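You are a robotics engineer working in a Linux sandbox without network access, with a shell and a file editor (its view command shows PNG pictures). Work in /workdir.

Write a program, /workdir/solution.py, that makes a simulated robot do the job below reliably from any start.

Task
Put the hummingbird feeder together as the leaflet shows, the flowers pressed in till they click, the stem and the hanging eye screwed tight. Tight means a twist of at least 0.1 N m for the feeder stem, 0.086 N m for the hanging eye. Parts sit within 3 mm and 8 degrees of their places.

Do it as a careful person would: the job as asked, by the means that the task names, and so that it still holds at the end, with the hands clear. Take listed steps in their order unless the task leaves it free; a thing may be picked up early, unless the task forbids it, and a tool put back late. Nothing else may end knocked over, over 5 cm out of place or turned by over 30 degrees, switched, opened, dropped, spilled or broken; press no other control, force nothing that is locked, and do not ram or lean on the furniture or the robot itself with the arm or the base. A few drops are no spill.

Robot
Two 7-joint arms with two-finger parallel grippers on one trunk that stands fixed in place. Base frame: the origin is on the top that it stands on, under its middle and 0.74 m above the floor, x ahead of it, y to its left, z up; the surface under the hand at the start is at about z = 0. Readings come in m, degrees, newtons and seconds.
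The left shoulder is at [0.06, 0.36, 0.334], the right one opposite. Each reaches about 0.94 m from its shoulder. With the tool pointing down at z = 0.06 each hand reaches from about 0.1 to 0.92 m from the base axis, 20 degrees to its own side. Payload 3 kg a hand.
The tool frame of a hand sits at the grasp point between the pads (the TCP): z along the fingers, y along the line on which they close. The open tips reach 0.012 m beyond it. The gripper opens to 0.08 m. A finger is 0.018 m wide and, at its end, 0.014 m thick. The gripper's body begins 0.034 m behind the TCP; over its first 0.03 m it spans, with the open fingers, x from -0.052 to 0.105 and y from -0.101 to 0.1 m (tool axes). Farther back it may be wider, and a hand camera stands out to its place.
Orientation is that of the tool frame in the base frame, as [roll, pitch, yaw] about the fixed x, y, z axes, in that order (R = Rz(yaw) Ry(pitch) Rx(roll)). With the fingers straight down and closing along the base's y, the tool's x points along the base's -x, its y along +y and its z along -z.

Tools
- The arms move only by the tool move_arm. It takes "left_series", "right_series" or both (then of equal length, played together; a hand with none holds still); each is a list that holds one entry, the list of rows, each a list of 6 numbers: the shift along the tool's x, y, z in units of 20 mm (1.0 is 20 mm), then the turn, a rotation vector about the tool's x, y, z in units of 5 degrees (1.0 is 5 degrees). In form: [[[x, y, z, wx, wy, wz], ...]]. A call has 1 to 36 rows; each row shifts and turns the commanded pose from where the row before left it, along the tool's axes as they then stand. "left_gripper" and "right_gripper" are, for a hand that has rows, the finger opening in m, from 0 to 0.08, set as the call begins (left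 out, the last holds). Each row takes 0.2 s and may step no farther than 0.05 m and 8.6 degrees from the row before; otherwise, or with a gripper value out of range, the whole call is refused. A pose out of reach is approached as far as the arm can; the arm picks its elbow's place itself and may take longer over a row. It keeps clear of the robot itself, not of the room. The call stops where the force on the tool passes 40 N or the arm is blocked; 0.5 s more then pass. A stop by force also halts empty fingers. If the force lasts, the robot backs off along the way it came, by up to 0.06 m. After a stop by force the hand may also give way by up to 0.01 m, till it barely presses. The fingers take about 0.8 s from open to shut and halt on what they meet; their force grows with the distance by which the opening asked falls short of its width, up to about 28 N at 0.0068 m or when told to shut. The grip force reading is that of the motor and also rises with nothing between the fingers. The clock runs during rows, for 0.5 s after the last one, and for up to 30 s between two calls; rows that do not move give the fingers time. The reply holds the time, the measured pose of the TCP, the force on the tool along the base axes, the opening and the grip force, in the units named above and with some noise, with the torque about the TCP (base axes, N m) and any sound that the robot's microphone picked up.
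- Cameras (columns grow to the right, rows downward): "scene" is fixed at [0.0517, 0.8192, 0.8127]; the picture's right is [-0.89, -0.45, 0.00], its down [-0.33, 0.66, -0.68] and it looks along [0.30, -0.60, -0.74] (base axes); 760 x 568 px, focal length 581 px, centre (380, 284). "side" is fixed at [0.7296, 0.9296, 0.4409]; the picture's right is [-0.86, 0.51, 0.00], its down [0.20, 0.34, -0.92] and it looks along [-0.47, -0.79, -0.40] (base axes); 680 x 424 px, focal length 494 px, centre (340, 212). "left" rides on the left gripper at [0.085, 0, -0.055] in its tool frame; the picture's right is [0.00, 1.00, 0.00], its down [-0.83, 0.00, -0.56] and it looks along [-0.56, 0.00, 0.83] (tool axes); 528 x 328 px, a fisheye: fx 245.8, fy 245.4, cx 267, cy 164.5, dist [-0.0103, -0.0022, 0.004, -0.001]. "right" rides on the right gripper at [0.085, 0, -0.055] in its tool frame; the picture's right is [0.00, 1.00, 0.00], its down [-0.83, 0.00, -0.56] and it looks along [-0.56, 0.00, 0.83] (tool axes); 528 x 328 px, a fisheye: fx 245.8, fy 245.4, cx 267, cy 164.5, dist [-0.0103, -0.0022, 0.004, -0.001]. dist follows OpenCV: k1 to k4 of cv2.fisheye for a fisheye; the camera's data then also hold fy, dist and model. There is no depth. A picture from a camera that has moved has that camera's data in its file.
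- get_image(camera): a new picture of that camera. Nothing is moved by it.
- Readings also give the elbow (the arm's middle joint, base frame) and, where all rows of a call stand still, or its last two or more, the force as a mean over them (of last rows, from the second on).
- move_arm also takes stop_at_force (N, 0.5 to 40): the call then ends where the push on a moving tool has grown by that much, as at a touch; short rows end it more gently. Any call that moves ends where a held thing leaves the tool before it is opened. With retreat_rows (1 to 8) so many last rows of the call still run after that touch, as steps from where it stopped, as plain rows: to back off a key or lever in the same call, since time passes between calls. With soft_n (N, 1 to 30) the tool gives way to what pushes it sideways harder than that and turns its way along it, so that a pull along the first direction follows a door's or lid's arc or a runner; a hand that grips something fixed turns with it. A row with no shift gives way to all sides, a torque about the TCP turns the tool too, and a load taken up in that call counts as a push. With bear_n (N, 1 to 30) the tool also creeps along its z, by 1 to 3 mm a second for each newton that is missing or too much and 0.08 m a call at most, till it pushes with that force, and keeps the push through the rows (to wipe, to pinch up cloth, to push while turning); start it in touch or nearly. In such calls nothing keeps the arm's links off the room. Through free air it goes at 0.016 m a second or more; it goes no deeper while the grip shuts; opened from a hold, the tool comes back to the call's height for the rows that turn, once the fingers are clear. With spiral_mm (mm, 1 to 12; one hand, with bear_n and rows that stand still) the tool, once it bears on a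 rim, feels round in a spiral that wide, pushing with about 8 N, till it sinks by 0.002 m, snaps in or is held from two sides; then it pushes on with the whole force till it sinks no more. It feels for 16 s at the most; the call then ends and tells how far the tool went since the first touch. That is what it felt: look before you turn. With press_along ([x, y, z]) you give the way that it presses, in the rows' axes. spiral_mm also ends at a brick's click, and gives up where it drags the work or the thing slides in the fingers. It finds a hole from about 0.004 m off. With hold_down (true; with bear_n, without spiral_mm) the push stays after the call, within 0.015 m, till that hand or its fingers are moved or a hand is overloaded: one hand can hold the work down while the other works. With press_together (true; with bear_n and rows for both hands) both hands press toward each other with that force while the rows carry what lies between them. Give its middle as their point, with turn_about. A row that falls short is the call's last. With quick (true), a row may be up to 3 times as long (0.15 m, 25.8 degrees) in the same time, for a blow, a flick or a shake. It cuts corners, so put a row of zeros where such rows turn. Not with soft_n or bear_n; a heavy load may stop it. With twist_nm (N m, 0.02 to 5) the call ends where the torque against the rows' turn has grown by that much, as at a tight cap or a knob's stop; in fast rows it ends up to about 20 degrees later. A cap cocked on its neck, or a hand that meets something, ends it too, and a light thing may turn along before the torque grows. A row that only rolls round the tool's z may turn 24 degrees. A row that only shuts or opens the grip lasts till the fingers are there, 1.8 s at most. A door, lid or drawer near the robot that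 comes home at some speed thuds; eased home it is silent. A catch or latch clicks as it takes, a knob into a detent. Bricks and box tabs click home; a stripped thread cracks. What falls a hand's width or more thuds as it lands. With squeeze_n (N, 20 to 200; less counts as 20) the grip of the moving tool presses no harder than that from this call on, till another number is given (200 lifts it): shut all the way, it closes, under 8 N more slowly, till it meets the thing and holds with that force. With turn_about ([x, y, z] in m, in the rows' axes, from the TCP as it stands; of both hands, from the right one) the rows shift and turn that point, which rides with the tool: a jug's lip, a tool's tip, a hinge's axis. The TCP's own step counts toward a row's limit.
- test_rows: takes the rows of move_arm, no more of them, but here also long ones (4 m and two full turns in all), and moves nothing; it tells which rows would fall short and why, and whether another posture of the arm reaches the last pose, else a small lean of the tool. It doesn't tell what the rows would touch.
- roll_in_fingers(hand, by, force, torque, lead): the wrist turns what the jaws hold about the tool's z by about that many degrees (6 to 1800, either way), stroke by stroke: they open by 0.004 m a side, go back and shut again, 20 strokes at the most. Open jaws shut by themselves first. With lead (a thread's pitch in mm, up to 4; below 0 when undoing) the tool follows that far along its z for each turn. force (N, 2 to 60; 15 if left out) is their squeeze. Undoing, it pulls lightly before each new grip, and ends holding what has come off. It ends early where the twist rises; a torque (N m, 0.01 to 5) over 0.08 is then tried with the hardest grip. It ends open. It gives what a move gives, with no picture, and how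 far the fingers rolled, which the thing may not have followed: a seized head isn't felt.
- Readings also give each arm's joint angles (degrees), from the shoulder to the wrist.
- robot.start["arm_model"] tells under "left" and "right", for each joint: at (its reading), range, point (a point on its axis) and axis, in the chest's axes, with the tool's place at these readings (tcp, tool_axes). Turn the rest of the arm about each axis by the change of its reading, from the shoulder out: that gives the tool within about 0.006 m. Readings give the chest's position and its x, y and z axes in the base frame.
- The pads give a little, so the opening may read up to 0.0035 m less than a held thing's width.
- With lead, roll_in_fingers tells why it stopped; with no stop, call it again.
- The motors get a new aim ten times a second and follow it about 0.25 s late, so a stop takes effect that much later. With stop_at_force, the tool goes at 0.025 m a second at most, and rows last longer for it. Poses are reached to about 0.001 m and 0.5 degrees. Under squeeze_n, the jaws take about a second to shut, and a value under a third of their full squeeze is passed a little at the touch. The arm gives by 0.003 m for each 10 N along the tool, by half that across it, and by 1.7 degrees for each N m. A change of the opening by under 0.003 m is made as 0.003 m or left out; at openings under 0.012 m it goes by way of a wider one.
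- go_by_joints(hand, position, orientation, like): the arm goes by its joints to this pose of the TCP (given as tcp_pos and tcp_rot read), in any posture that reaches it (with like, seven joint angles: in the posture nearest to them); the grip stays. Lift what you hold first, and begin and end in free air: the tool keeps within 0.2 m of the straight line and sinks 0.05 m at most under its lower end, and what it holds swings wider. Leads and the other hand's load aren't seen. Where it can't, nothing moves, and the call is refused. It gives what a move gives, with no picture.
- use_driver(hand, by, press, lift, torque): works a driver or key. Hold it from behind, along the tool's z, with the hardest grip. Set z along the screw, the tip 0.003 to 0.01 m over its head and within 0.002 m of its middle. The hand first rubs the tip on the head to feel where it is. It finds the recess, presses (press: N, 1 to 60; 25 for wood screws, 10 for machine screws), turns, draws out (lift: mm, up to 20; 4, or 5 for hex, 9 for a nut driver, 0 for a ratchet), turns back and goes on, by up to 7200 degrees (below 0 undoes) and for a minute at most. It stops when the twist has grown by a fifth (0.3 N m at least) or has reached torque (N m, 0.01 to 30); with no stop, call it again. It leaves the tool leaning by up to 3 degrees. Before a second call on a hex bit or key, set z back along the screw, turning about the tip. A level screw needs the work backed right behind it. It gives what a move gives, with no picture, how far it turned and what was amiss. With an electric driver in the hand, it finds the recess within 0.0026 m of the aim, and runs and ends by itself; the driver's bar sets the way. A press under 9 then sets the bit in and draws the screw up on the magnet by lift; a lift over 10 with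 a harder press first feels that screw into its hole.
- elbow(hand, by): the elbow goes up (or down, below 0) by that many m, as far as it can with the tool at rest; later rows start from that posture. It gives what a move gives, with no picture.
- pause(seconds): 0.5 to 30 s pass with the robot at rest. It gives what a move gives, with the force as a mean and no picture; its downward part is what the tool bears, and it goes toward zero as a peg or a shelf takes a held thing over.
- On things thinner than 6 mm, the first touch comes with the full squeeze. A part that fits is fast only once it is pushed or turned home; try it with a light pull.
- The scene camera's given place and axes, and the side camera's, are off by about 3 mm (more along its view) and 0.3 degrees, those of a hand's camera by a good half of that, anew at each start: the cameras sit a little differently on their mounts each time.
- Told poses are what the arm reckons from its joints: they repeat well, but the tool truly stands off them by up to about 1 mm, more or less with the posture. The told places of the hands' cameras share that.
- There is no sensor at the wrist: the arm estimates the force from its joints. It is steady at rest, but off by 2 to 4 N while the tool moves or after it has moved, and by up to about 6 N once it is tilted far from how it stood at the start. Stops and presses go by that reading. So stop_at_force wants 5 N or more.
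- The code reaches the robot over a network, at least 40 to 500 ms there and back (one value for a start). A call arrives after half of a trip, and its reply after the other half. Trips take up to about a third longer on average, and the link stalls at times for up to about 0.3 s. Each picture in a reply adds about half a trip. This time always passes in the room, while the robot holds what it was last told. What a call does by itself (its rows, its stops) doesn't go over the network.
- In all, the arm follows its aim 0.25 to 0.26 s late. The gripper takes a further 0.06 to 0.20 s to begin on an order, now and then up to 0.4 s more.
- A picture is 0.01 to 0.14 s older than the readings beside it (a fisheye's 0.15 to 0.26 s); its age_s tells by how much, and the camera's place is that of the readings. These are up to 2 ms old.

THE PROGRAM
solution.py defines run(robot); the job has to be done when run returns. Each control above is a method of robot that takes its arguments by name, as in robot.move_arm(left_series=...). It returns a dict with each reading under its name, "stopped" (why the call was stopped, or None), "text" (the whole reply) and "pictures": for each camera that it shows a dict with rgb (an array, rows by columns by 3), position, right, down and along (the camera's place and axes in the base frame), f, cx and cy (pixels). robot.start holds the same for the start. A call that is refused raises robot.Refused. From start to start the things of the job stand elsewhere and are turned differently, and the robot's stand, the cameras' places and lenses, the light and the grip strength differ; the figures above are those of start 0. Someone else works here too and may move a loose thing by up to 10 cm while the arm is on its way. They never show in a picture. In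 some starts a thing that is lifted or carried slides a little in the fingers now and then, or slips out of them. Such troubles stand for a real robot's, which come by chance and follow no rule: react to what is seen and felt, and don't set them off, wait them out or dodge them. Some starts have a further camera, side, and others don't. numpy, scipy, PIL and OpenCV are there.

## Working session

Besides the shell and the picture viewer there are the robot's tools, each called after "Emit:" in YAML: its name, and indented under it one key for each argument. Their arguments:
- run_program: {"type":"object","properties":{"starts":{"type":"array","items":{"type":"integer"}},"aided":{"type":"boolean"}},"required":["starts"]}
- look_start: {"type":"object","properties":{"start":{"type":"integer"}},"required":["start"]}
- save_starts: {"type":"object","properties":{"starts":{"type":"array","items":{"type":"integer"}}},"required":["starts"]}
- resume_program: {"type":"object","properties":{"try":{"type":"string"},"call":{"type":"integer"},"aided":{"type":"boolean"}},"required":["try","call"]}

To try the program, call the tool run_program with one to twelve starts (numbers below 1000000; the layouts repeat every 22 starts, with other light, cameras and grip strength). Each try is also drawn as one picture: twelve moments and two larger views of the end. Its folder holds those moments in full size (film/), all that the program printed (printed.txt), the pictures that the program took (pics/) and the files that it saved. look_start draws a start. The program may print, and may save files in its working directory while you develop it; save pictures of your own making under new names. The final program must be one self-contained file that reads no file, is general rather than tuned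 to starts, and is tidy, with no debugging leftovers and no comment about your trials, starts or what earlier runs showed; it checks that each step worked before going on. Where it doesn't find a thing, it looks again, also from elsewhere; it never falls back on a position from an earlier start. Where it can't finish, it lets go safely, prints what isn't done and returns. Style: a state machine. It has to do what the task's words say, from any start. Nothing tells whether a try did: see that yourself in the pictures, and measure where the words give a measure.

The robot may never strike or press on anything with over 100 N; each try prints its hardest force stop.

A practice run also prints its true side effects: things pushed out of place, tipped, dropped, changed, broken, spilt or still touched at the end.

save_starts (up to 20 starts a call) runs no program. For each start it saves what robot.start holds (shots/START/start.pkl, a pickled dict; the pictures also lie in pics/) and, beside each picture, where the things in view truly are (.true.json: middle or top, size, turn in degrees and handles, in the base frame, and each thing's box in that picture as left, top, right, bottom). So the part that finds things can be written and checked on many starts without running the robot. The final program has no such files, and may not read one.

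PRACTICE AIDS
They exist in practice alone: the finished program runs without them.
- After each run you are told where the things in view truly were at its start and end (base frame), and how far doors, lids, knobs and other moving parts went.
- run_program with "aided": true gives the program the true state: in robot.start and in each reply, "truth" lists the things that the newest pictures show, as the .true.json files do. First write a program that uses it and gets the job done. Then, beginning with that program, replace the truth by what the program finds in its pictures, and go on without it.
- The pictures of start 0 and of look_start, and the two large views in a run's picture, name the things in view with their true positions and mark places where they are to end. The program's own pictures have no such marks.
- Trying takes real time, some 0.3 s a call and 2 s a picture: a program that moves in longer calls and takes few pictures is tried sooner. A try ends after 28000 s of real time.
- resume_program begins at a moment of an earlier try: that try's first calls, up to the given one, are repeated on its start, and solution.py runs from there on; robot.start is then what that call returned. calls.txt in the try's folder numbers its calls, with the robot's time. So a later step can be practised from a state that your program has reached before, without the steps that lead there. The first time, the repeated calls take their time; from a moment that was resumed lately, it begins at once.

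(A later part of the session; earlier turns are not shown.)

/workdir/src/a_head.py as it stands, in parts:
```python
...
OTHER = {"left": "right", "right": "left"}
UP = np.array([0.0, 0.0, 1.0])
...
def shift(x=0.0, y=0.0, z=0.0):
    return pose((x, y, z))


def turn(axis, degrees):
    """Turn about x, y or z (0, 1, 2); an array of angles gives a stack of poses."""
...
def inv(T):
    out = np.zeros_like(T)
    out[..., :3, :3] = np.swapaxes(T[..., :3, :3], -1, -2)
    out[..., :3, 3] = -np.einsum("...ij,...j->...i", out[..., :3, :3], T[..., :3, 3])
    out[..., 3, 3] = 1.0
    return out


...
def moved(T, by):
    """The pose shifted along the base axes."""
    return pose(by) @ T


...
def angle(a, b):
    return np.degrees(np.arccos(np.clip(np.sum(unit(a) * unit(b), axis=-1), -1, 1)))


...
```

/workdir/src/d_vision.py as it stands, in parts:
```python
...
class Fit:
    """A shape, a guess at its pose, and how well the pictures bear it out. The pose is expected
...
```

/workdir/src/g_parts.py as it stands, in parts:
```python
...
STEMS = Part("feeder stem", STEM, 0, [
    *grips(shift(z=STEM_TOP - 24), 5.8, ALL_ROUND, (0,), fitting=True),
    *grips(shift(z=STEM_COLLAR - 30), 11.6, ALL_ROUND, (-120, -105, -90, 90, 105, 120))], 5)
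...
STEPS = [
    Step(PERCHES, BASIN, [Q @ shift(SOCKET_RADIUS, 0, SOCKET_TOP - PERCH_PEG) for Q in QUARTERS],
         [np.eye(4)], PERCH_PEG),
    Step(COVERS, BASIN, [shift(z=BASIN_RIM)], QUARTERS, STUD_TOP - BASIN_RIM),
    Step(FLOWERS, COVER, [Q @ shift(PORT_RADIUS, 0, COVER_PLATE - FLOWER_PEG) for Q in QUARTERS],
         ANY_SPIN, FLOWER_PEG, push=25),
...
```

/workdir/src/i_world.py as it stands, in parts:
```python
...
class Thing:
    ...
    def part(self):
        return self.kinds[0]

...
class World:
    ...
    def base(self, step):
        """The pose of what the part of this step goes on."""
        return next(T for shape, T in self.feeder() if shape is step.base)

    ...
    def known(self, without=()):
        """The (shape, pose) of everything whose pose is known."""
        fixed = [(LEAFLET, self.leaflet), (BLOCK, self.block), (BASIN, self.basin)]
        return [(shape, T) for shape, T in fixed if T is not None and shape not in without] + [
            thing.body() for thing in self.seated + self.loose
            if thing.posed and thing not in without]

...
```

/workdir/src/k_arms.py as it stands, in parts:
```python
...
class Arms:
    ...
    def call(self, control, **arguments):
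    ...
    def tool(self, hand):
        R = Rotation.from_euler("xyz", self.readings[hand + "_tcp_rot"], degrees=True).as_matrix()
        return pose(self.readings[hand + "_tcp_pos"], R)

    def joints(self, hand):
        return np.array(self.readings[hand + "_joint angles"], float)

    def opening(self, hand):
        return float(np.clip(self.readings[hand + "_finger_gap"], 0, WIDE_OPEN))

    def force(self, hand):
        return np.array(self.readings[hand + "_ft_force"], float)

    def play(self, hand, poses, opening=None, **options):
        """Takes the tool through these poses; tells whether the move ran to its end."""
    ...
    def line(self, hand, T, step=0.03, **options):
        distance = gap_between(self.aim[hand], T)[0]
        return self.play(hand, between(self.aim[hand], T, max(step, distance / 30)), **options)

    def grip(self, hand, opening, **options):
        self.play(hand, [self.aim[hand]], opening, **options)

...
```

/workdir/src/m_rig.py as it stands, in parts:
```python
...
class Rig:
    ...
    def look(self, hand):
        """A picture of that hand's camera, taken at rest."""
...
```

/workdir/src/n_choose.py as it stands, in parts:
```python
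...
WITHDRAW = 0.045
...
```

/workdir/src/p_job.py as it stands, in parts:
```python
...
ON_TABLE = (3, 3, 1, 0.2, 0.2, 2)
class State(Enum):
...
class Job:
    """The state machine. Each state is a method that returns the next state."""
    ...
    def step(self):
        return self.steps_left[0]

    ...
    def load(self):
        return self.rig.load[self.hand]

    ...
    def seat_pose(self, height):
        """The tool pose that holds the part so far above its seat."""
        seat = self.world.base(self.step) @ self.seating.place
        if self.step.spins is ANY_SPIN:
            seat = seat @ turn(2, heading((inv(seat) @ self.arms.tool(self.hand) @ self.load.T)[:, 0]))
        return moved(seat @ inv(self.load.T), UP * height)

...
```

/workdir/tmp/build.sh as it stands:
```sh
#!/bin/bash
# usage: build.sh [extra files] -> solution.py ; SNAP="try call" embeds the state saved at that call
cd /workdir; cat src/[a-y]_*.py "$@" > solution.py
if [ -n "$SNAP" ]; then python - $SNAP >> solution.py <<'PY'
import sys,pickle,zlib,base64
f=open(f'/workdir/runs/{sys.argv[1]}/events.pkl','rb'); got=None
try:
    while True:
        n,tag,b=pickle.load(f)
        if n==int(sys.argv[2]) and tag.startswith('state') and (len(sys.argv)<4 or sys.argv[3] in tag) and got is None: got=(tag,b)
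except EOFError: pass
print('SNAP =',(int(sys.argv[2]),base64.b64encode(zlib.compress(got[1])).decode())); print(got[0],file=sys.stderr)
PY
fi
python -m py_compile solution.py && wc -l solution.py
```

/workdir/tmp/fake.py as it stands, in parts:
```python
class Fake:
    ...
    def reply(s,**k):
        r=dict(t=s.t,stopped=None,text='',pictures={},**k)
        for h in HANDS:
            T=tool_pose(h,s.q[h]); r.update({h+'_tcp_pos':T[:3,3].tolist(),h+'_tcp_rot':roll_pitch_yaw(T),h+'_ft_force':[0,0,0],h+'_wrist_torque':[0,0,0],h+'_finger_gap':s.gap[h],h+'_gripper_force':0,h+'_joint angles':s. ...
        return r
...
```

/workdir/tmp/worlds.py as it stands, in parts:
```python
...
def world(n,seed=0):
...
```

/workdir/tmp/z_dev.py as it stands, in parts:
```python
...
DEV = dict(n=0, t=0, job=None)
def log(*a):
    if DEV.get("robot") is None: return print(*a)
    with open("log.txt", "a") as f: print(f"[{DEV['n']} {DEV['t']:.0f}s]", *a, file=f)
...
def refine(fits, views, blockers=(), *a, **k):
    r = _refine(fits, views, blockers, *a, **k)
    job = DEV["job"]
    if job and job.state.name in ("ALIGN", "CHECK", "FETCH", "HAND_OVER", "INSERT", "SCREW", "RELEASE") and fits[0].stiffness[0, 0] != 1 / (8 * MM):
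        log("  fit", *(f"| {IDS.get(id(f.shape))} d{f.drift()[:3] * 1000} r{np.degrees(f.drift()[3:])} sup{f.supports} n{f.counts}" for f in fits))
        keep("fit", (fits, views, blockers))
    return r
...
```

```bash
cd /workdir; cat src/h_find.py src/b_kin.py; cat tmp/lib.py tmp/s1.py
```

```text
# --------------------------------------------------------------------------------------------
# Finding things in the pictures
# --------------------------------------------------------------------------------------------

CELL = 0.004
FLAT = (20, 20, 0.3, 0.1, 0.1, 15)


class Chart:
    """What several views show on a level over the table, as a map with x down and y across."""

    def __init__(self, views, blockers=(), low=(-0.08, -1.0), high=(0.84, 1.0)):
        self.views = views
        self.xy = np.stack(np.meshgrid(*(np.arange(a, b, CELL) for a, b in zip(low, high)),
                                       indexing="ij"), axis=-1)
        self.open = [view.open_to_table(blockers) for view in views]
        self.valid = np.ones(self.xy.shape[:2], bool)

    def points(self, z):
        return np.dstack([self.xy, np.broadcast_to(z, self.valid.shape)])

    def map(self, cue, z, thinnest=1):
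        """The cue on that level; lines thinner than so many pixels are left out."""
        points, total, weights = self.points(z), 0.0, 0.03
        for view, open_sight in zip(self.views, self.open):
            image = cv2.morphologyEx(view.cue(cue), cv2.MORPH_OPEN, np.ones((thinnest, thinnest)))
            uv, rays = view.project(points), unit(points - view.eye)
            weight = sample(open_sight, uv) * view.inside(uv) * rays[..., 2] ** 6
            total, weights = total + weight * sample(image, uv), weights + weight
        return (total / weights * self.valid).astype(np.float32)

    def covered(self, shape, T, z, margin):
        return shape.distance(apply(inv(T), self.points(z))) < margin

    def area(self, image, middle, radius):
        """How many mm² of the map are filled within the radius."""
        return image[np.linalg.norm(self.xy - middle[:2], axis=2) < radius].sum() * (CELL / MM) ** 2

    def spots(self, image, z, radius, least=110):
        """The middles of the patches in the map that have at least so many mm²."""
        image, points = ramp(image, 0.2, 0.7), self.points(z)
        found = []
        while True:
            smooth = cv2.GaussianBlur(image, (0, 0), 0.4 * radius / CELL)
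            middle = points[np.unravel_index(np.argmax(smooth), smooth.shape)]
            for _ in range(3):
                if self.area(image, middle, radius) < least:
                    return found
                near = np.linalg.norm(self.xy - middle[:2], axis=2) < radius
                middle = np.average(points[near], axis=0, weights=image[near])
            image[np.linalg.norm(self.xy - middle[:2], axis=2) < radius + CELL] = 0
            found.append(middle)

    def best_match(self, image, *zones):
        """Where the map agrees best with zones of (weight, test of the offsets x and y in mm)."""
        x, y = np.mgrid[-70:71, -70:71] * CELL / MM
        kernel = sum(weight * test(x, y) / test(x, y).sum() for weight, test in zones)
        score = cv2.filter2D(image, -1, kernel, borderType=cv2.BORDER_CONSTANT)
        best = np.unravel_index(np.argmax(score), score.shape)
        return self.xy[best], score[best]


def ring(inner, outer):
    return lambda x, y: (np.hypot(x, y) >= inner) & (np.hypot(x, y) < outer)


def strip(near, far, inner, outer):
    return lambda x, y: (x >= near) & (x < far) & (np.abs(y) >= inner) & (np.abs(y) < outer)


def nearest_views(views, point, count=3):
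    seeing = [view for view in views if view.seen(point[None])[0]]
    return sorted(seeing, key=lambda view: np.linalg.norm(view.eye - point))[:count]


def best_fit(shape, guesses, views, blockers=(), sigma=FLAT):
    views = nearest_views(views, apply(guesses[0], shape.middle)) or views
    fits = [refine([Fit(shape, T, sigma)], views, blockers, slack=1) for T in guesses]
    return max(fits, key=lambda fit: fit.support)


def table_ends(chart):
    """The y at which the robot's own table ends on either side."""
    rows = (chart.xy[:, 0, 0] > 0.1) & (chart.xy[:, 0, 0] < 0.68)
    wood = chart.map("wood", 0)[rows].mean(axis=0) + chart.map("red", 0)[rows].mean(axis=0)
    ys = chart.xy[0, :, 1]
    gaps = ys[(wood < 0.3) & (np.abs(ys) > 0.42) & (
        chart.map("green", 0)[rows].mean(axis=0) < 0.1)]
    return max(gaps[gaps < 0], default=-1.0), min(gaps[gaps > 0], default=1.0)


def find_leaflet(chart):
    far = chart.xy[..., 0] > 0.4
    xy, score = chart.best_match(
        chart.map("pale", 0.005) * far, (1, strip(5, 60, 0, 210)), (-0.7, strip(-35, -5, 0, 210)),
        (-0.3, strip(0, 40, 225, 275)))
    if score > 0.4:
        return best_fit(LEAFLET, [pose((*xy, 0)) @ turn(2, a) for a in (-4, 0, 4)], chart.views)
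    return None


def find_block(chart):
    green = chart.map("green", BLOCK_TOP * MM) > 0.5
    labels, _ = ndimage.label(ndimage.binary_opening(green, iterations=2))
    sizes = np.bincount(labels.ravel())[1:]
    if sizes.max(initial=0) * CELL ** 2 < 0.02:
        return None
    xy, (a, b), yaw = cv2.minAreaRect(chart.xy[labels == np.argmax(sizes) + 1].astype(np.float32))
    return best_fit(BLOCK, [pose((*xy, 0)) @ turn(2, yaw + 90 * (a > b))], chart.views)


def find_basin(chart, blockers=()):
    pale = chart.map("pale", SOCKET_TOP * MM)
    red = cv2.dilate(chart.map("red", GUARD_TOP * MM), np.ones((7, 7)))
    xy, score = chart.best_match(pale - 2 * red, (0.3, ring(0, 25)), (0.7, ring(25, 70)),
                                 (-1, ring(80, 105)))
    return fit_basin(chart, xy, blockers) if score > 0.3 else None


def fit_basin(chart, xy, blockers):
    """The basin round this middle; the four sockets tell how it is turned."""
    image = chart.map("pale", SOCKET_TOP * MM) + chart.map("red", SOCKET_TOP * MM)
    x, y = np.moveaxis((chart.xy - xy) / MM, 2, 0)
    sockets = np.sum((image * np.exp(4j * np.arctan2(y, x)))[ring(83, 99)(x, y)])
    yaw = np.degrees(np.angle(sockets)) / 4
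    return best_fit(BASIN, [pose((*xy, 0)) @ turn(2, yaw + a) for a in (-4, 4)], chart.views,
                    blockers)


def find_cover(chart, z):
    xy, score = chart.best_match(chart.map("red", z + COVER_PLATE * MM), (1, ring(0, 74)),
                                 (-0.5, ring(80, 100)))
    return best_fit(COVER, [pose((*xy, z))], chart.views) if score > 0.5 else None


def find_guard(chart, blockers):
    red, pale = chart.map("red", 0.043), chart.map("pale", 0.012)
    xy, score = chart.best_match(red + 0.5 * cv2.blur(pale, (25, 25)) * (red > 0.3),
                                 (1, ring(0, 14)), (-1, ring(20, 40)))
    return best_fit(GUARD, [pose((*xy, 0))], chart.views, blockers) if score > 0.5 else None


def find_standing_stem(chart, floor, blockers):
    """The stem shows at the same spot on all the levels of its height."""
    image = np.mean([cv2.dilate(chart.map("brass", z), np.ones((2, 2)))
                     for z in np.arange(0.04, 0.125, 0.012)], axis=0)
    image = cv2.blur(image, (2, 2))
    xy = chart.xy[np.unravel_index(np.argmax(image), image.shape)]
    fit = best_fit(STEM, [pose((*xy, floor(xy)))], chart.views, blockers, (20, 20, 1, 2, 2, 1))
    return fit if fit.support > 0.3 else None


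class Patch:
    """The pixels round a point, on a square grid across the line of sight: what speaks for the
    part being there (up to 1) and what against (down to -1)."""

    def __init__(self, view, centre, wanted, cell, half, blockers):
        self.view, self.blockers, self.cell = view, blockers, cell
        self.axes = frame(centre, centre - view.eye, view.camera[:3, 1])[:3, :3]
        self.distance = np.linalg.norm(centre - view.eye)
        grid = np.mgrid[-half:half, -half:half].reshape(2, -1).T + 0.5
        self.points = centre + grid * cell @ self.axes[:, :2].T
        uv = view.project(self.points)
        self.colour = sample(view.cue(wanted.cue), uv[None])[0]
        alike = [(shape, T) for shape, T in blockers if shape.colour == wanted.colour]
        telling = view.seen(view.eye + 2 * (self.points - view.eye) * 0.6, alike)
        against = np.where(view.seen(self.points, blockers), 1.0, 0.15)
        self.evidence = np.where(telling, self.colour - (1 - self.colour) * against, -0.1)

    def rate(self, shape, T):
        """The evidence within the visible outline in mm², and that outline's area."""
        eye = apply(inv(T), self.view.eye)
        rays = apply(inv(T), self.points) - eye
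        depth = np.min([solid.entry(eye, rays) for solid in shape.solids], axis=0)
        met = np.flatnonzero(np.isfinite(depth))
        hits = apply(T, eye + rays[met] * depth[met, None] * 0.995)
        met = met[self.view.seen(hits, self.blockers)]
        return np.array([self.evidence[met].sum(), len(met)]) * (self.cell / MM) ** 2


def hole_contrast(shape, T, views, blockers=(), most=1):
    """From -1 where the holes that should show are missing to 1 where they are plainly dark."""
    contrasts = []
    for view in views:
        for cue, points, outward in shape.contours(apply(inv(T), view.eye))[1:]:
            points, outward = apply(T, points), outward @ T[:3, :3].T
            seen = view.seen(points, blockers)
            if seen.sum() > 4:
                inner, outer = (sample(view.cue(cue), view.project(
                    points[seen] + side * 1.5 * MM * outward[seen])[None]) for side in (-1, 1))
                contrasts.append(np.clip(np.mean(inner - outer) / 0.2 - 1, -1, most))
    return np.mean(contrasts) if contrasts else 0.0


def rough_poses(part, centre, views, blockers, ground, count):
    """The poses whose outlines match the colour near this point best, as different as can be."""
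    half, play = 16, 7
    number = np.arange(len(part.turns))
    total, rows, aims = np.zeros(len(number)), [], []
    for view in views:
        patch = Patch(view, centre, part.shape, part.cell, half + play, blockers)
        p = part.dots @ (np.swapaxes(part.turns, 1, 2) @ patch.axes.astype(np.float32))
        cells = p[..., :2] / (part.cell * (1 + p[..., 2:] / patch.distance)) * 0.95 + half
        cells = np.clip(cells.astype(int), 0, 2 * half - 1)
        outline = np.zeros((len(number), 4 * half * half), np.float32)
        outline[number[:, None], cells[..., 0] * 2 * half + cells[..., 1]] = 1
        windows = np.lib.stride_tricks.sliding_window_view(
            patch.evidence.reshape(2 * (half + play), -1).astype(np.float32), (2 * half,) * 2)
        scores = outline @ windows.reshape(-1, 4 * half * half).T
        total += scores.max(axis=1)
        rows += list(patch.axes.T[:2])
        aims += list((np.array(np.divmod(scores.argmax(axis=1), 2 * play + 1)) - play) * part.cell)
    lowest = (part.turns[:, 2] @ (part.shape.corners - part.shape.middle).T).min(axis=1)
    rows, aims = np.array(rows + [0.25 * UP]), np.array(aims + [0.25 * (ground - lowest - centre[2])])
    offsets = np.linalg.lstsq(rows, aims, rcond=None)[0]
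    total -= 2 * np.minimum(np.sum((rows @ offsets - aims) ** 2, axis=0) / part.cell ** 2, 9)
    found = []
    for _ in range(count):
        best = np.argmax(total)
        if np.isinf(total[best]):
            break
        R = part.turns[best].astype(float)
        found.append(pose(centre + offsets[:, best] - R @ part.shape.middle,
                          Rotation.from_matrix(R).as_matrix()))
        alike = angle(part.turns[:, :, 2], R[:, 2]) < 25
        if part.period > 90:
            alike &= np.abs(wrap(angle(part.turns[:, :, 0], R[:, 0]), part.period)) < 25
        total[alike] = -np.inf
    return found


def appraise(fit, part, views, blockers):
    """Gives the fit its score, by which it compares with others, and its share of true colour."""
    centre = apply(fit.T, part.shape.middle)
    rates = np.array([Patch(view, centre, part.shape, part.cell / 2, 32, blockers).rate(
        part.shape, fit.T) for view in views])
    fit.purities = rates[:, 0] / np.maximum(rates[:, 1], 1)
    fit.score = (rates[:, 0].mean() * (0.5 + 0.5 * fit.support)
                 + 30 * hole_contrast(part.shape, fit.T, views, blockers))
    return fit


def find_pose(part, centre, views, blockers, ground, count=5):
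    """The best pose of this part near the point, however it lies."""
    guesses = rough_poses(part, centre, views, blockers, ground, count)
    if len(part.twists):
        T = refine([Fit(part.shape, guesses[0])], views, blockers).T
        about = pose(part.shape.middle)
        guesses = sorted((T @ about @ twist @ inv(about) for twist in part.twists),
                         key=lambda T: -hole_contrast(part.shape, T, views, blockers, 9))[:2]
    fits = [refine([Fit(part.shape, T, (8, 8, 8, 20, 20, 20))], views, blockers, (5, 5, 3, 3, 2, 2))
            for T in guesses]
    return max((appraise(fit, part, views, blockers) for fit in fits), key=lambda fit: fit.score)


# --------------------------------------------------------------------------------------------
# Arm kinematics (joint angles as they are read, in degrees; the left arm mirrors the right)
# --------------------------------------------------------------------------------------------

SHOULDER = np.array([0.06, -0.36, 0.334])
UPPER_ARM, ELBOW_OFFSET, FOREARM, WRIST_OFFSET, WRIST_TO_TCP = 0.316, 0.0825, 0.384, 0.088, 0.207
JOINT_RANGE = np.array([[-164, 164], [-99, 99], [-164, 164], [6, 174], [-164, 164], [-33, 179],
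                        [-209, 119]], float)
JOINT_SIGN = np.array([1, 1, 1, -1, 1, -1, 1.0])
JOINT_ZERO = np.array([0, 0, 0, 0, 0, 180, 0.0])
LINKS = [pose(SHOULDER), turn(0, -90), turn(0, 90) @ shift(z=UPPER_ARM),
         shift(ELBOW_OFFSET) @ turn(0, 90), shift(-ELBOW_OFFSET) @ turn(0, -90) @ shift(z=FOREARM),
         turn(0, 90), shift(WRIST_OFFSET) @ turn(0, 90)]
FLANGE = shift(z=WRIST_TO_TCP) @ turn(2, 180)
MIRROR = np.diag([1.0, -1.0, 1.0, 1.0])


def sided(hand, T):
    return MIRROR @ T @ MIRROR if hand == "left" else T


def link_frames(hand, joints):
    """The frames of the seven links and of the tool, shape (..., 8, 4, 4)."""
    q = np.asarray(joints, float) * JOINT_SIGN + JOINT_ZERO
    T, frames = np.eye(4), []
    for i, link in enumerate(LINKS):
        T = T @ link @ turn(2, q[..., i])
        frames.append(T)
    frames.append(T @ FLANGE)
    return sided(hand, np.stack(frames, axis=-3))


def tool_pose(hand, joints):
    return link_frames(hand, joints)[..., 7, :, :]


def postures(hand, T, margin=4.0, step=4.0):
    """All the joint angles that put the tool at T, sampled along the last joint."""
    T = sided(hand, T)
    q7 = np.arange(JOINT_RANGE[6, 0] + margin, JOINT_RANGE[6, 1] - margin, step)
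    wrist = T @ inv(FLANGE) @ turn(2, -q7) @ inv(LINKS[6])
    v = apply(inv(wrist), SHOULDER[None])[:, 0]
    upper, lower = np.hypot(UPPER_ARM, ELBOW_OFFSET), np.hypot(FOREARM, ELBOW_OFFSET)
    cosine = (upper ** 2 + lower ** 2 - np.sum(v * v, axis=1)) / (2 * upper * lower)
    q4 = (np.arccos(np.clip(cosine, -1, 1)) - np.pi - np.arctan2(ELBOW_OFFSET, UPPER_ARM)
          - np.arctan2(ELBOW_OFFSET, FOREARM))
    ux = ELBOW_OFFSET * (1 - np.cos(q4)) - UPPER_ARM * np.sin(q4)
    uy = ELBOW_OFFSET * np.sin(q4) - UPPER_ARM * np.cos(q4) - FOREARM
    ok = np.tile((np.abs(cosine) < 1) & (np.abs(v[:, 2]) < np.abs(ux)), 2)
    q5 = np.arcsin(np.clip(v[:, 2] / ux, -1, 1))
    q5 = np.concatenate([q5, np.pi - q5])[ok]
    q7, q4, ux, uy, v, wrist = (np.concatenate([a, a])[ok] for a in (q7, q4, ux, uy, v, wrist))
    q6 = np.arctan2(uy, ux * np.cos(q5)) - np.arctan2(v[:, 1], v[:, 0])
    q4, q5, q6 = np.degrees([q4, q5, q6])
    R = wrist @ inv(LINKS[3] @ turn(2, q4) @ LINKS[4] @ turn(2, q5) @ LINKS[5] @ turn(2, q6))
    found = []
    for s in (1, -1):
        q1 = np.degrees(np.arctan2(s * R[:, 1, 2], s * R[:, 0, 2]))
        q2 = s * np.degrees(np.arccos(np.clip(R[:, 2, 2], -1, 1)))
        q3 = np.degrees(np.arctan2(s * R[:, 2, 1], -s * R[:, 2, 0]))
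        found.append(np.stack([q1, q2, q3, -q4, wrap(q5), wrap(180 - q6), q7], axis=1))
    found = np.concatenate(found)
    found = found[joint_margin(found) > margin]
    return found[elbow_is_up(found)]


def elbow_is_up(joints):
    """Whether the elbow stands well above the line from the shoulder to the wrist."""
    points = link_frames("right", joints)[..., :3, 3] - SHOULDER
    elbow, line = points[..., 3, :], unit(points[..., 5, :])
    return unit(elbow - line * np.sum(elbow * line, axis=-1, keepdims=True))[..., 2] > 0.55


def joint_margin(joints):
    return np.minimum(joints - JOINT_RANGE[:, 0], JOINT_RANGE[:, 1] - joints).min(axis=-1)


def jacobian(hand, frames):
    """Tool shift (m) and turn (radians) for a radian of each joint."""
    axes = frames[..., :7, :3, 2] * (JOINT_SIGN * (-1 if hand == "left" else 1))[:, None]
    levers = frames[..., 7:, :3, 3] - frames[..., :7, :3, 3]
    return np.swapaxes(np.concatenate([np.cross(axes, levers), axes], axis=-1), -1, -2)


def follow(hand, joints, poses):
    """The joint angles with which the arm tracks these tool poses; None where it cannot."""
    track = []
    q = np.array(joints, float)
    for T in poses:
        for _ in range(6):
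            frames = link_frames(hand, q)
            error = np.concatenate([T[:3, 3] - frames[7, :3, 3],
                                    rotvec(T[:3, :3] @ frames[7, :3, :3].T)])
            if np.abs(error).max() < 2e-4:
                break
            J = jacobian(hand, frames)
            q = q + np.degrees(J.T @ np.linalg.solve(J @ J.T + 1e-5 * np.eye(6), error))
        else:
            return None
        if joint_margin(q) < 1.5 or np.abs(q - (track[-1] if track else joints)).max() > 20:
            return None
        track.append(q)
    return np.array(track)
import glob,pickle,time,sys,json
for _f in sorted(glob.glob('/workdir/src/[a-y]_*.py')): exec(compile(open(_f).read(),_f,'exec'))
from PIL import Image
np.set_printoptions(precision=3,suppress=True,linewidth=200)
def save(rows,name='/workdir/tmp/v.png'):
    R=[]
    for r in rows:
        h=max(i.shape[0] for i in r); R.append(np.hstack([np.pad(i,((0,h-i.shape[0]),(0,2),(0,0))) for i in r]))
    w=max(r.shape[1] for r in R)
    Image.fromarray(np.vstack([np.pad(r,((0,2),(0,w-r.shape[1]),(0,0))) for r in R])).save(name)
def grid(ims,cols,name='/workdir/tmp/v.png'): save([ims[i:i+cols] for i in range(0,len(ims),cols)],name)
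def overlay(view,shape,T,size=300,half=None,blockers=(),text='',cue=None):
    rows=contour_rows(shape,T,view,blockers,2)
    c=view.project(apply(T,shape.middle))
    uv=view.project(rows[:,:3])
    if half is None: half=max(np.abs(uv-c).max()+6,12) if len(uv) else 60
    s=size/(2*half); M=np.array([[s,0,size/2-s*c[0]],[0,s,size/2-s*c[1]]])
    src=(255*(view.rgb/255)**0.8) if cue is None else np.dstack([view.cue(cue)*255]*3)
    im=cv2.warpAffine(src.astype(np.uint8),M,(size,size),flags=cv2.INTER_CUBIC)
    for p,r in zip(uv,rows):
        q=(M@[*p,1]*16).round().astype(int)
        cv2.circle(im,tuple(q),14,(0,255,0) if r[7]>0.3 and abs(r[6])<1 else (0,80,255),-1,cv2.LINE_AA,4)
    cv2.putText(im,text,(2,12),0,0.42,(255,255,255),1)
    return im
def start(n): return pickle.load(open(f'/workdir/shots/{n}/start.pkl','rb'))
def data(name): 
    D=pickle.load(open(f'/workdir/runs/{name}/shots.pkl','rb')); return D

def mkview(s):
    h=s['hand'];o=HANDS[h=='left'];T=s['pose'][h]
    bl=[(PALM_BODY,T)]+[(FINGER_SHADOW,T@F) for F in finger_poses(s['gap'][h])]+hand_shapes(s['pose'][o],s['gap'][o])+FIXTURES
    return View(s['pic'],T@s['mount'],bl,np.concatenate([robot_balls(k,s['q'][k],0.08)[0] for k in HANDS]))
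exec(open('/workdir/tmp/z_dev.py').read())
def events(name):
    f=open(f'/workdir/runs/{name}/events.pkl','rb'); E=[]
    try:
        while True: E.append(pickle.load(f))
    except EOFError: return E
def state(name,n,tag='state'):
    return loads(next(b for k,t,b in events(name) if k==n and tag in t and t.startswith('state')))
def showfits(name,calls,size=220,cols=6):
    ims=[]
    for k,t,b in events(name):
        if t=='fit' and k in calls:
            fits,views,bl=loads(b)
            for f in fits:
                for v in views[:2]: ims.append(overlay(v,f.shape,f.T,size,blockers=list(bl)+[(o.shape,o.T) for o in fits if o is not f],text=str(k)))
    grid(ims,cols)
exec(open('/workdir/tmp/fake.py').read())
exec(open('tmp/lib.py').read())
showfits(sys.argv[1],list(map(int,sys.argv[2:])) or range(99999),size=300,cols=4)
```

```bash
cd /workdir; ls runs/020_start1; grep -n -E "lowered|bear|turn30|roll|seat error" runs/020_start1/log.txt | cut -c1-260; python - <<'E'
import json,glob
d=json.load(open(sorted(glob.glob('shots/1/pics/*scene*.true.json'))[0]))
for t in (d if isinstance(d,list) else d['things']):
    if any(k in t['name'] for k in ('stem','eye','basin')): print(t)
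E
```

```text
calls.txt
events.pkl
film
film.png
log.txt
moves.txt
pics
printed.txt
solution.py
texts.txt
11:[56 84s] lowered [ 0.23  0.34 -0.22] F [-0.2 -0.4 -2.1] M [ 0.09 -0.32  0.16] j7 -102 gap 33.5 stopped in row 2 (right hand): the force on the tool changed by as much as was asked; the  []
13:[62 88s] seat error [ 0.53 -0.33  0.01] 0.3992556224857703
23:[97 139s] lowered [-0.17 -0.47  3.63] F [-1.8 -0.4  2.4] M [ 0.03 -0.29  0.03] j7 -37 gap 6.1 stopped in row 1 (right hand): the force on the tool changed by as much as was asked; the  []
24:[98 140s] bear [-0.07 -0.57  3.53] F [-1.9 -0.9  4.1] M [ 0.02 -0.29  0.02] j7 -37 gap 6.1  []
25:[99 141s] turn30 [-0.07 -0.57  3.43] F [-1.4 -0.8  2.6] M [ 0.1  -0.48 -0.01] j7 -8 gap 6.1  []
26:[100 142s] turn30 [-0.07 -0.57  3.33] F [-0.5 -2.4  4.3] M [0.11 0.01 0.08] j7 22 gap 6.1  []
27:[101 144s] turn30 [-0.17 -0.47  3.23] F [-2.1 -1.7  5. ] M [ 0.14 -0.42  0.15] j7 51 gap 6.1  []
28:[102 170s] roll [-0.57  0.13  2.43] F [-0.8 -1.5 -1.2] M [0.27 0.01 0.05] j7 56 gap 13.0  ['fingers rolled: 360.0', 'strokes: 3']
30:[105 172s] seat error [ 0.02 -0.52  2.23] 0.2805704795975899
31:[106 198s] roll [-0.17 -0.17  1.33] F [-0.4 -1.  -0.5] M [ 0.03 -0.17  0.18] j7 58 gap 13.0  ['fingers rolled: 360.0', 'strokes: 3']
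33:[109 200s] seat error [-0.25 -0.55  1.79] 0.2584954169004622
34:[110 227s] roll [ 2.13 -0.17  2.13] F [-1.  -1.2 -0.7] M [ 0.12 -0.29  0.12] j7 60 gap 13.0  ['fingers rolled: 360.0', 'strokes: 3']
36:[113 228s] seat error [ 0.   -0.22  0.68] 0.234728040829262
37:[114 257s] roll [ 2.73 -1.47  3.63] F [-2.  -1.5 -0.2] M [ 0.1  -0.39  0.08] j7 60 gap 13.0  ['fingers rolled: 360.0', 'strokes: 3']
39:[117 258s] seat error [ 0.02 -0.33 -0.28] 0.15583004044522417
41:[123 263s] seat error [ 0.64 -0.44 -0.19] 0.15218837854317344
51:[155 311s] lowered [0.27 0.03 2.62] F [4.4 0.8 3.3] M [-0.39  0.08  0.12] j7 8 gap 29.5 stopped in row 4 (left hand): the force on the tool changed by as much as was asked; the c []
53:[161 315s] seat error [-0.3  -0.97  1.95] 0.24773154273553671
63:[197 375s] lowered [ 0.3   0.12 -0.03] F [1.  2.1 1.3] M [-0.16  0.08  0.24] j7 0 gap 22.7  []
65:[203 379s] seat error [-1.05  0.17  4.88] 0.42027108295260196
75:[237 427s] lowered [ 0.48 -0.34  1.44] F [1.6 1.8 1.5] M [-0.12  0.24 -0.07] j7 -149 gap 51.5 stopped in row 2 (left hand): the force on the tool changed by as much as was asked; the c []
77:[243 432s] seat error [0.84 1.05 1.86] 2.2357952593929054
96:[306 517s] lowered [ 0.51 -0.6   5.62] F [-1.  -2.2  2.5] M [ 0.24 -0.21 -0.01] j7 -34 gap 5.0 stopped in row 1 (right hand): the force on the tool changed by as much as was asked; the  []
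97:[307 519s] bear [ 0.51 -0.4   5.72] F [-0.7 -3.3  4.5] M [ 0.22 -0.25  0.05] j7 -34 gap 5.0  []
98:[308 520s] turn30 [ 0.91 -0.3   5.52] F [-1.7 -0.7  5.1] M [-0.17  0.08  0.09] j7 -5 gap 5.0  []
99:[309 521s] turn30 [-0.29  0.1   5.82] F [-2.  -0.3  5.2] M [-0.03  0.22  0.07] j7 25 gap 5.0  []
100:[310 522s] turn30 [0.01 0.4  5.62] F [-0.6  0.5  4.3] M [0.45 0.18 0.03] j7 55 gap 5.4  []
101:[311 569s] roll [ 0.31 -1.5   5.62] F [-2.3  1.2  0.5] M [-0.12 -0.35  0.06] j7 -121 gap 32.0  ['fingers rolled: 360.0', 'strokes: 3']
103:[314 570s] seat error [-0.44 -5.67  3.46] 0.738775439254959
104:[315 590s] roll [ 0.91 -1.8   3.82] F [-1.6  0.2 -0.4] M [-0.02 -0.49  0.03] j7 58 gap 40.7  ['fingers rolled: 360.0', 'strokes: 3']
106:[318 592s] seat error [ 3.22 -2.45  3.2 ] 0.8914842880633004
107:[319 630s] roll [-0.19 -2.    0.92] F [-0.5 -1.3  0.2] M [ 0.2  -0.27  0.14] j7 -72 gap 5.0 the grip shut on nothing ['fingers rolled: 269.0', 'strokes: 3']
109:[322 631s] seat error [-5.06  1.14  5.23] 4.455959569065984
110:[323 673s] roll [-1.29 -1.8   0.62] F [-1.2  1.4  1. ] M [-0.17 -0.3   0.11] j7 -161 gap 32.0  ['fingers rolled: 360.0', 'strokes: 4']
112:[326 674s] seat error [-1.84 -0.29  2.21] 4.740594484321236
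114:[332 678s] seat error [-0.79 -2.42  0.85] 5.127609377192762
{'name': 'feeder basin', 'centre': [0.218, 0.169, 0.032], 'size': [0.198, 0.198, 0.064], 'yaw': 160.0, 'tilt': 0, 'foot_top_z': [0.0, 0.064], 'box': [467, 234, 583, 310]}
{'name': 'feeder stem', 'centre': [0.408, -0.118, 0.081], 'size': [0.026, 0.026, 0.15], 'yaw': -90.0, 'tilt': 0, 'foot_top_z': [0.006, 0.156], 'box': [444, 103, 457, 169]}
{'name': 'hanging eye', 'centre': [0.452, 0.529, 0.012], 'size': [0.03, 0.024, 0.039], 'yaw': -127.0, 'tilt': 91, 'foot_top_z': [0.0, 0.024], 'box': [286, 380, 313, 408]}
```

```bash
cd /workdir; cat > tmp/x5.py <<'E'
def rel(self,tag,pic=False):
    a,h=self.arms,self.hand
    s=(tag,'z %.1f'%((a.tool(h)[2,3]-self.goal[2,3])*1000),'F',a.force(h),'Mz',a.readings[h+'_wrist_torque'][2],'j7 %.1f'%a.joints(h)[6],'gap %.1f'%(a.opening(h)*1000),(a.reply.get('stopped') or '')[:150],[l for l in a.reply['text'].split('\n') if not l.startswith(('left_','right_','t:','chest','left joints','right joints','stopped'))] or '')
    if pic:
        a.call('get_image',camera='scene')
        s+=tuple((t['name'][-5:],t['yaw'],t['tilt'],*t['centre']) for t in DEV['truth'] if t['name'] in (self.step.part.name,'feeder basin'))
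    log(*s)
def spin(self,deg,step=24,**o):
    a,h=self.arms,self.hand
    n=int(np.ceil(abs(deg)/step)); T=a.aim[h]
    ok=a.play(h,[T@turn(2,deg*k/n) for k in range(1,n+1)],**o)
    return ok
def insert(self):
    a,h,st=self.arms,self.hand,self.step
    goal=self.goal=self.seat_pose(self.seating.slide)
    a.line(h,moved(goal,-UP*0.005*(self.seating.slide==0)),stop_at_force=10); rel(self,'lowered',True)
    if st.twist:
        log('load',self.load.T[:3,3]*1000,angle(self.load.T[:3,2],-UP), h)
        sg=1 if h=='right' else -1
        w=self.load.width
        for stroke in range(9 if st.part is STEMS else 13):
            j=a.joints(h)[6]
            room=(105-j) if sg>0 else (j+195)
            amount=min(room,270 if st.part is STEMS else 180)
            done=0
            while done<amount-5:
                d=min(45,amount-done); done+=d
                spin(self,d,15,bear_n=8); rel(self,'s%d turn %d'%(stroke,d),True)
            a.grip(h,w+0.009 if st.part is STEMS else 0.034); rel(self,'open')
            back=270 if st.part is STEMS else 180
            spin(self,-back); a.grip(h,0); rel(self,'shut',True)
            if stroke>=6 and st.part is STEMS:
                for tw in (0.05,0.1,0.2):
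                    spin(self,30,2,bear_n=8,twist_nm=tw); rel(self,'twist %.2f'%tw,True)
    a.grip(h,self.seating.opening); th=self.load.thing; th.T=self.world.base(st)@self.seating.place; self.rig.load[h]=None
    a.aim[h]=a.tool(h)
    a.line(h,a.aim[h]@shift(z=-WITHDRAW)); a.line(h,moved(a.aim[h],UP*0.02),opening=0.08)
    if st.twist:
        for tw in (0.03,0.05,0.1):
            for stp in (2,8):
                spin(self,30,stp,twist_nm=tw); rel(self,'free twist %.2f step %d'%(tw,stp)); spin(self,-30); rel(self,'back')
    views=[self.rig.look(h),self.rig.look(OTHER[h])]
    fs=[Fit(th.part.shape,th.T,(3,3,3,5,5,5)),Fit(st.base,self.world.base(st),ON_TABLE)]
    refine(fs,views,[b for b in self.world.known() if b[0] is not st.base],slack=1.5)
    log('seat error',(inv(fs[1].T@self.seating.place)@fs[0].T)[:3,3]*1000,angle(fs[0].T[:3,2],UP))
    self.world.seated.append(th)
    return State.CHOOSE
Job.insert=insert
Job.finish=lambda self: State.DONE
_init=Job.__init__
def _i(self,robot):
    _init(self,robot)
    STEPS[:]=[STEPS[i] for i in (1,3,4,5,6,7)]
Job.__init__=_i
E
tmp/build.sh tmp/z_dev.py tmp/x5.py; cat runs/020_start1/printed.txt | tail -5
```

```text
2435 solution.py
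seated 6 t 678 cpu 47 []
```

Emit:
run_program:
  starts: [1,3]
  aided: true

```text
start 1: the program ran to its end; ended at 92 s after 64 calls; force stops 0; side effects: none; picture: runs/021_start1/film.png
truly, at the start (base frame, m): feeder basin middle [0.218, 0.169, 0.032], turned 160.0 degrees; feeder cover middle [0.262, 0.422, 0.011], turned -103.0 degrees; perch middle [0.136, -0.143, 0.009], turned 68.0 degrees; perch middle [0.415, 0.073, 0.009], turned -25.0 degrees; perch middle [0.529, -0.064, 0.009], turned -34.0 degrees; perch middle [0.474, -0.225, 0.009], turned -43.0 degrees; rain guard middle [0.46, 0.408, 0.024], turned -94.0 degrees; bead middle [0.63, 0.6, 0.009], turned -91.0 degrees; ant moat middle [0.261, 0.612, 0.015], turned 23.0 degrees; feeding flower middle [0.477, 0.18, 0.012], turned 70.0 degrees; feeding flower middle [0.332, 0.002, 0.012], turned 172.0 degrees; feeding flower middle [0.167, -0.036, 0.012], turned -15.0 degrees; feeding flower middle [0.188, -0.291, 0.012], turned -136.0 degrees; feeder stem middle [0.408, -0.118, 0.081], turned -90.0 degrees; hanging eye middle [0.452, 0.529, 0.012], turned -127.0 degrees; leaflet middle [0.667, 0.103, 0.133], turned -93.0 degrees
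truly, at the end (base frame, m): feeder basin middle [0.218, 0.17, 0.032], turned 160.0 degrees; feeder cover middle [0.218, 0.169, 0.045], turned -20.0 degrees; perch middle [0.136, -0.143, 0.009], turned 68.0 degrees; perch middle [0.415, 0.073, 0.009], turned -25.0 degrees; perch middle [0.529, -0.064, 0.009], turned -34.0 degrees; perch middle [0.474, -0.225, 0.009], turned -43.0 degrees; rain guard middle [0.46, 0.408, 0.024], turned -94.0 degrees; bead middle [0.63, 0.6, 0.009], turned -91.0 degrees; ant moat middle [0.261, 0.612, 0.015], turned 23.0 degrees; feeding flower middle [0.477, 0.18, 0.012], turned 70.0 degrees; feeding flower middle [0.332, 0.002, 0.012], turned 172.0 degrees; feeding flower middle [0.167, -0.036, 0.012], turned -15.0 degrees; feeding flower middle [0.188, -0.291, 0.012], turned -136.0 degrees; feeder stem middle [0.408, -0.118, 0.081], turned -90.0 degrees; hanging eye middle [0.452, 0.529, 0.012], turned -127.0 degrees; drying block middle [0.335, -0.155, 0.013], turned -90.0 degrees
seated 1 t 92 cpu 16 ['the left arm has no way for its next move']

start 3: the program ran to its end; ended at 492 s after 313 calls; force stops 1, the hardest at 47 N; side effects: none; picture: runs/021_start3/film.png
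truly, at the start (base frame, m): feeder basin middle [0.329, 0.118, 0.032], turned 5.0 degrees; feeder cover middle [0.312, 0.381, 0.011], turned -158.0 degrees; perch middle [0.498, 0.114, 0.009], turned 7.0 degrees; perch middle [0.316, -0.401, 0.009], turned -80.0 degrees; perch middle [0.118, -0.16, 0.009], turned -86.0 degrees; perch middle [0.402, -0.345, 0.014], turned 152.0 degrees; rain guard middle [0.557, 0.44, 0.024], turned -86.0 degrees; bead middle [0.303, 0.633, 0.009], turned -153.0 degrees; ant moat middle [0.409, 0.634, 0.015], turned 91.0 degrees; feeding flower middle [0.466, -0.039, 0.014], turned 21.0 degrees; feeding flower middle [0.342, -0.325, 0.012], turned -81.0 degrees; feeding flower middle [0.472, -0.109, 0.012], turned 159.0 degrees; feeding flower middle [0.232, -0.256, 0.012], turned -46.0 degrees; feeder stem middle [0.425, -0.115, 0.081], turned -91.0 degrees; hanging eye middle [0.505, 0.563, 0.012], turned -30.0 degrees; leaflet middle [0.674, 0.11, 0.133], turned -90.0 degrees
truly, at the end (base frame, m): feeder basin middle [0.331, 0.118, 0.032], turned 3.0 degrees; feeder cover middle [0.331, 0.117, 0.045], turned -90.0 degrees; perch middle [0.498, 0.114, 0.009], turned 7.0 degrees; perch middle [0.316, -0.401, 0.009], turned -80.0 degrees; perch middle [0.118, -0.16, 0.009], turned -86.0 degrees; perch middle [0.402, -0.345, 0.014], turned 152.0 degrees; rain guard middle [0.331, 0.117, 0.128], turned 150.0 degrees; bead middle [0.303, 0.633, 0.009], turned -153.0 degrees; ant moat middle [0.409, 0.634, 0.015], turned 91.0 degrees; feeding flower middle [0.466, -0.039, 0.014], turned 21.0 degrees; feeding flower middle [0.342, -0.325, 0.012], turned -81.0 degrees; feeding flower middle [0.472, -0.109, 0.012], turned 159.0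 degrees; feeding flower middle [0.232, -0.256, 0.012], turned -46.0 degrees; feeder stem middle [0.331, 0.118, 0.133], turned -162.0 degrees; hanging eye middle [0.505, 0.563, 0.012], turned -30.0 degrees; drying block middle [0.351, -0.15, 0.013], turned -91.0 degrees
seated 3 t 490 cpu 26 ['the right arm has no way for its next move']
```

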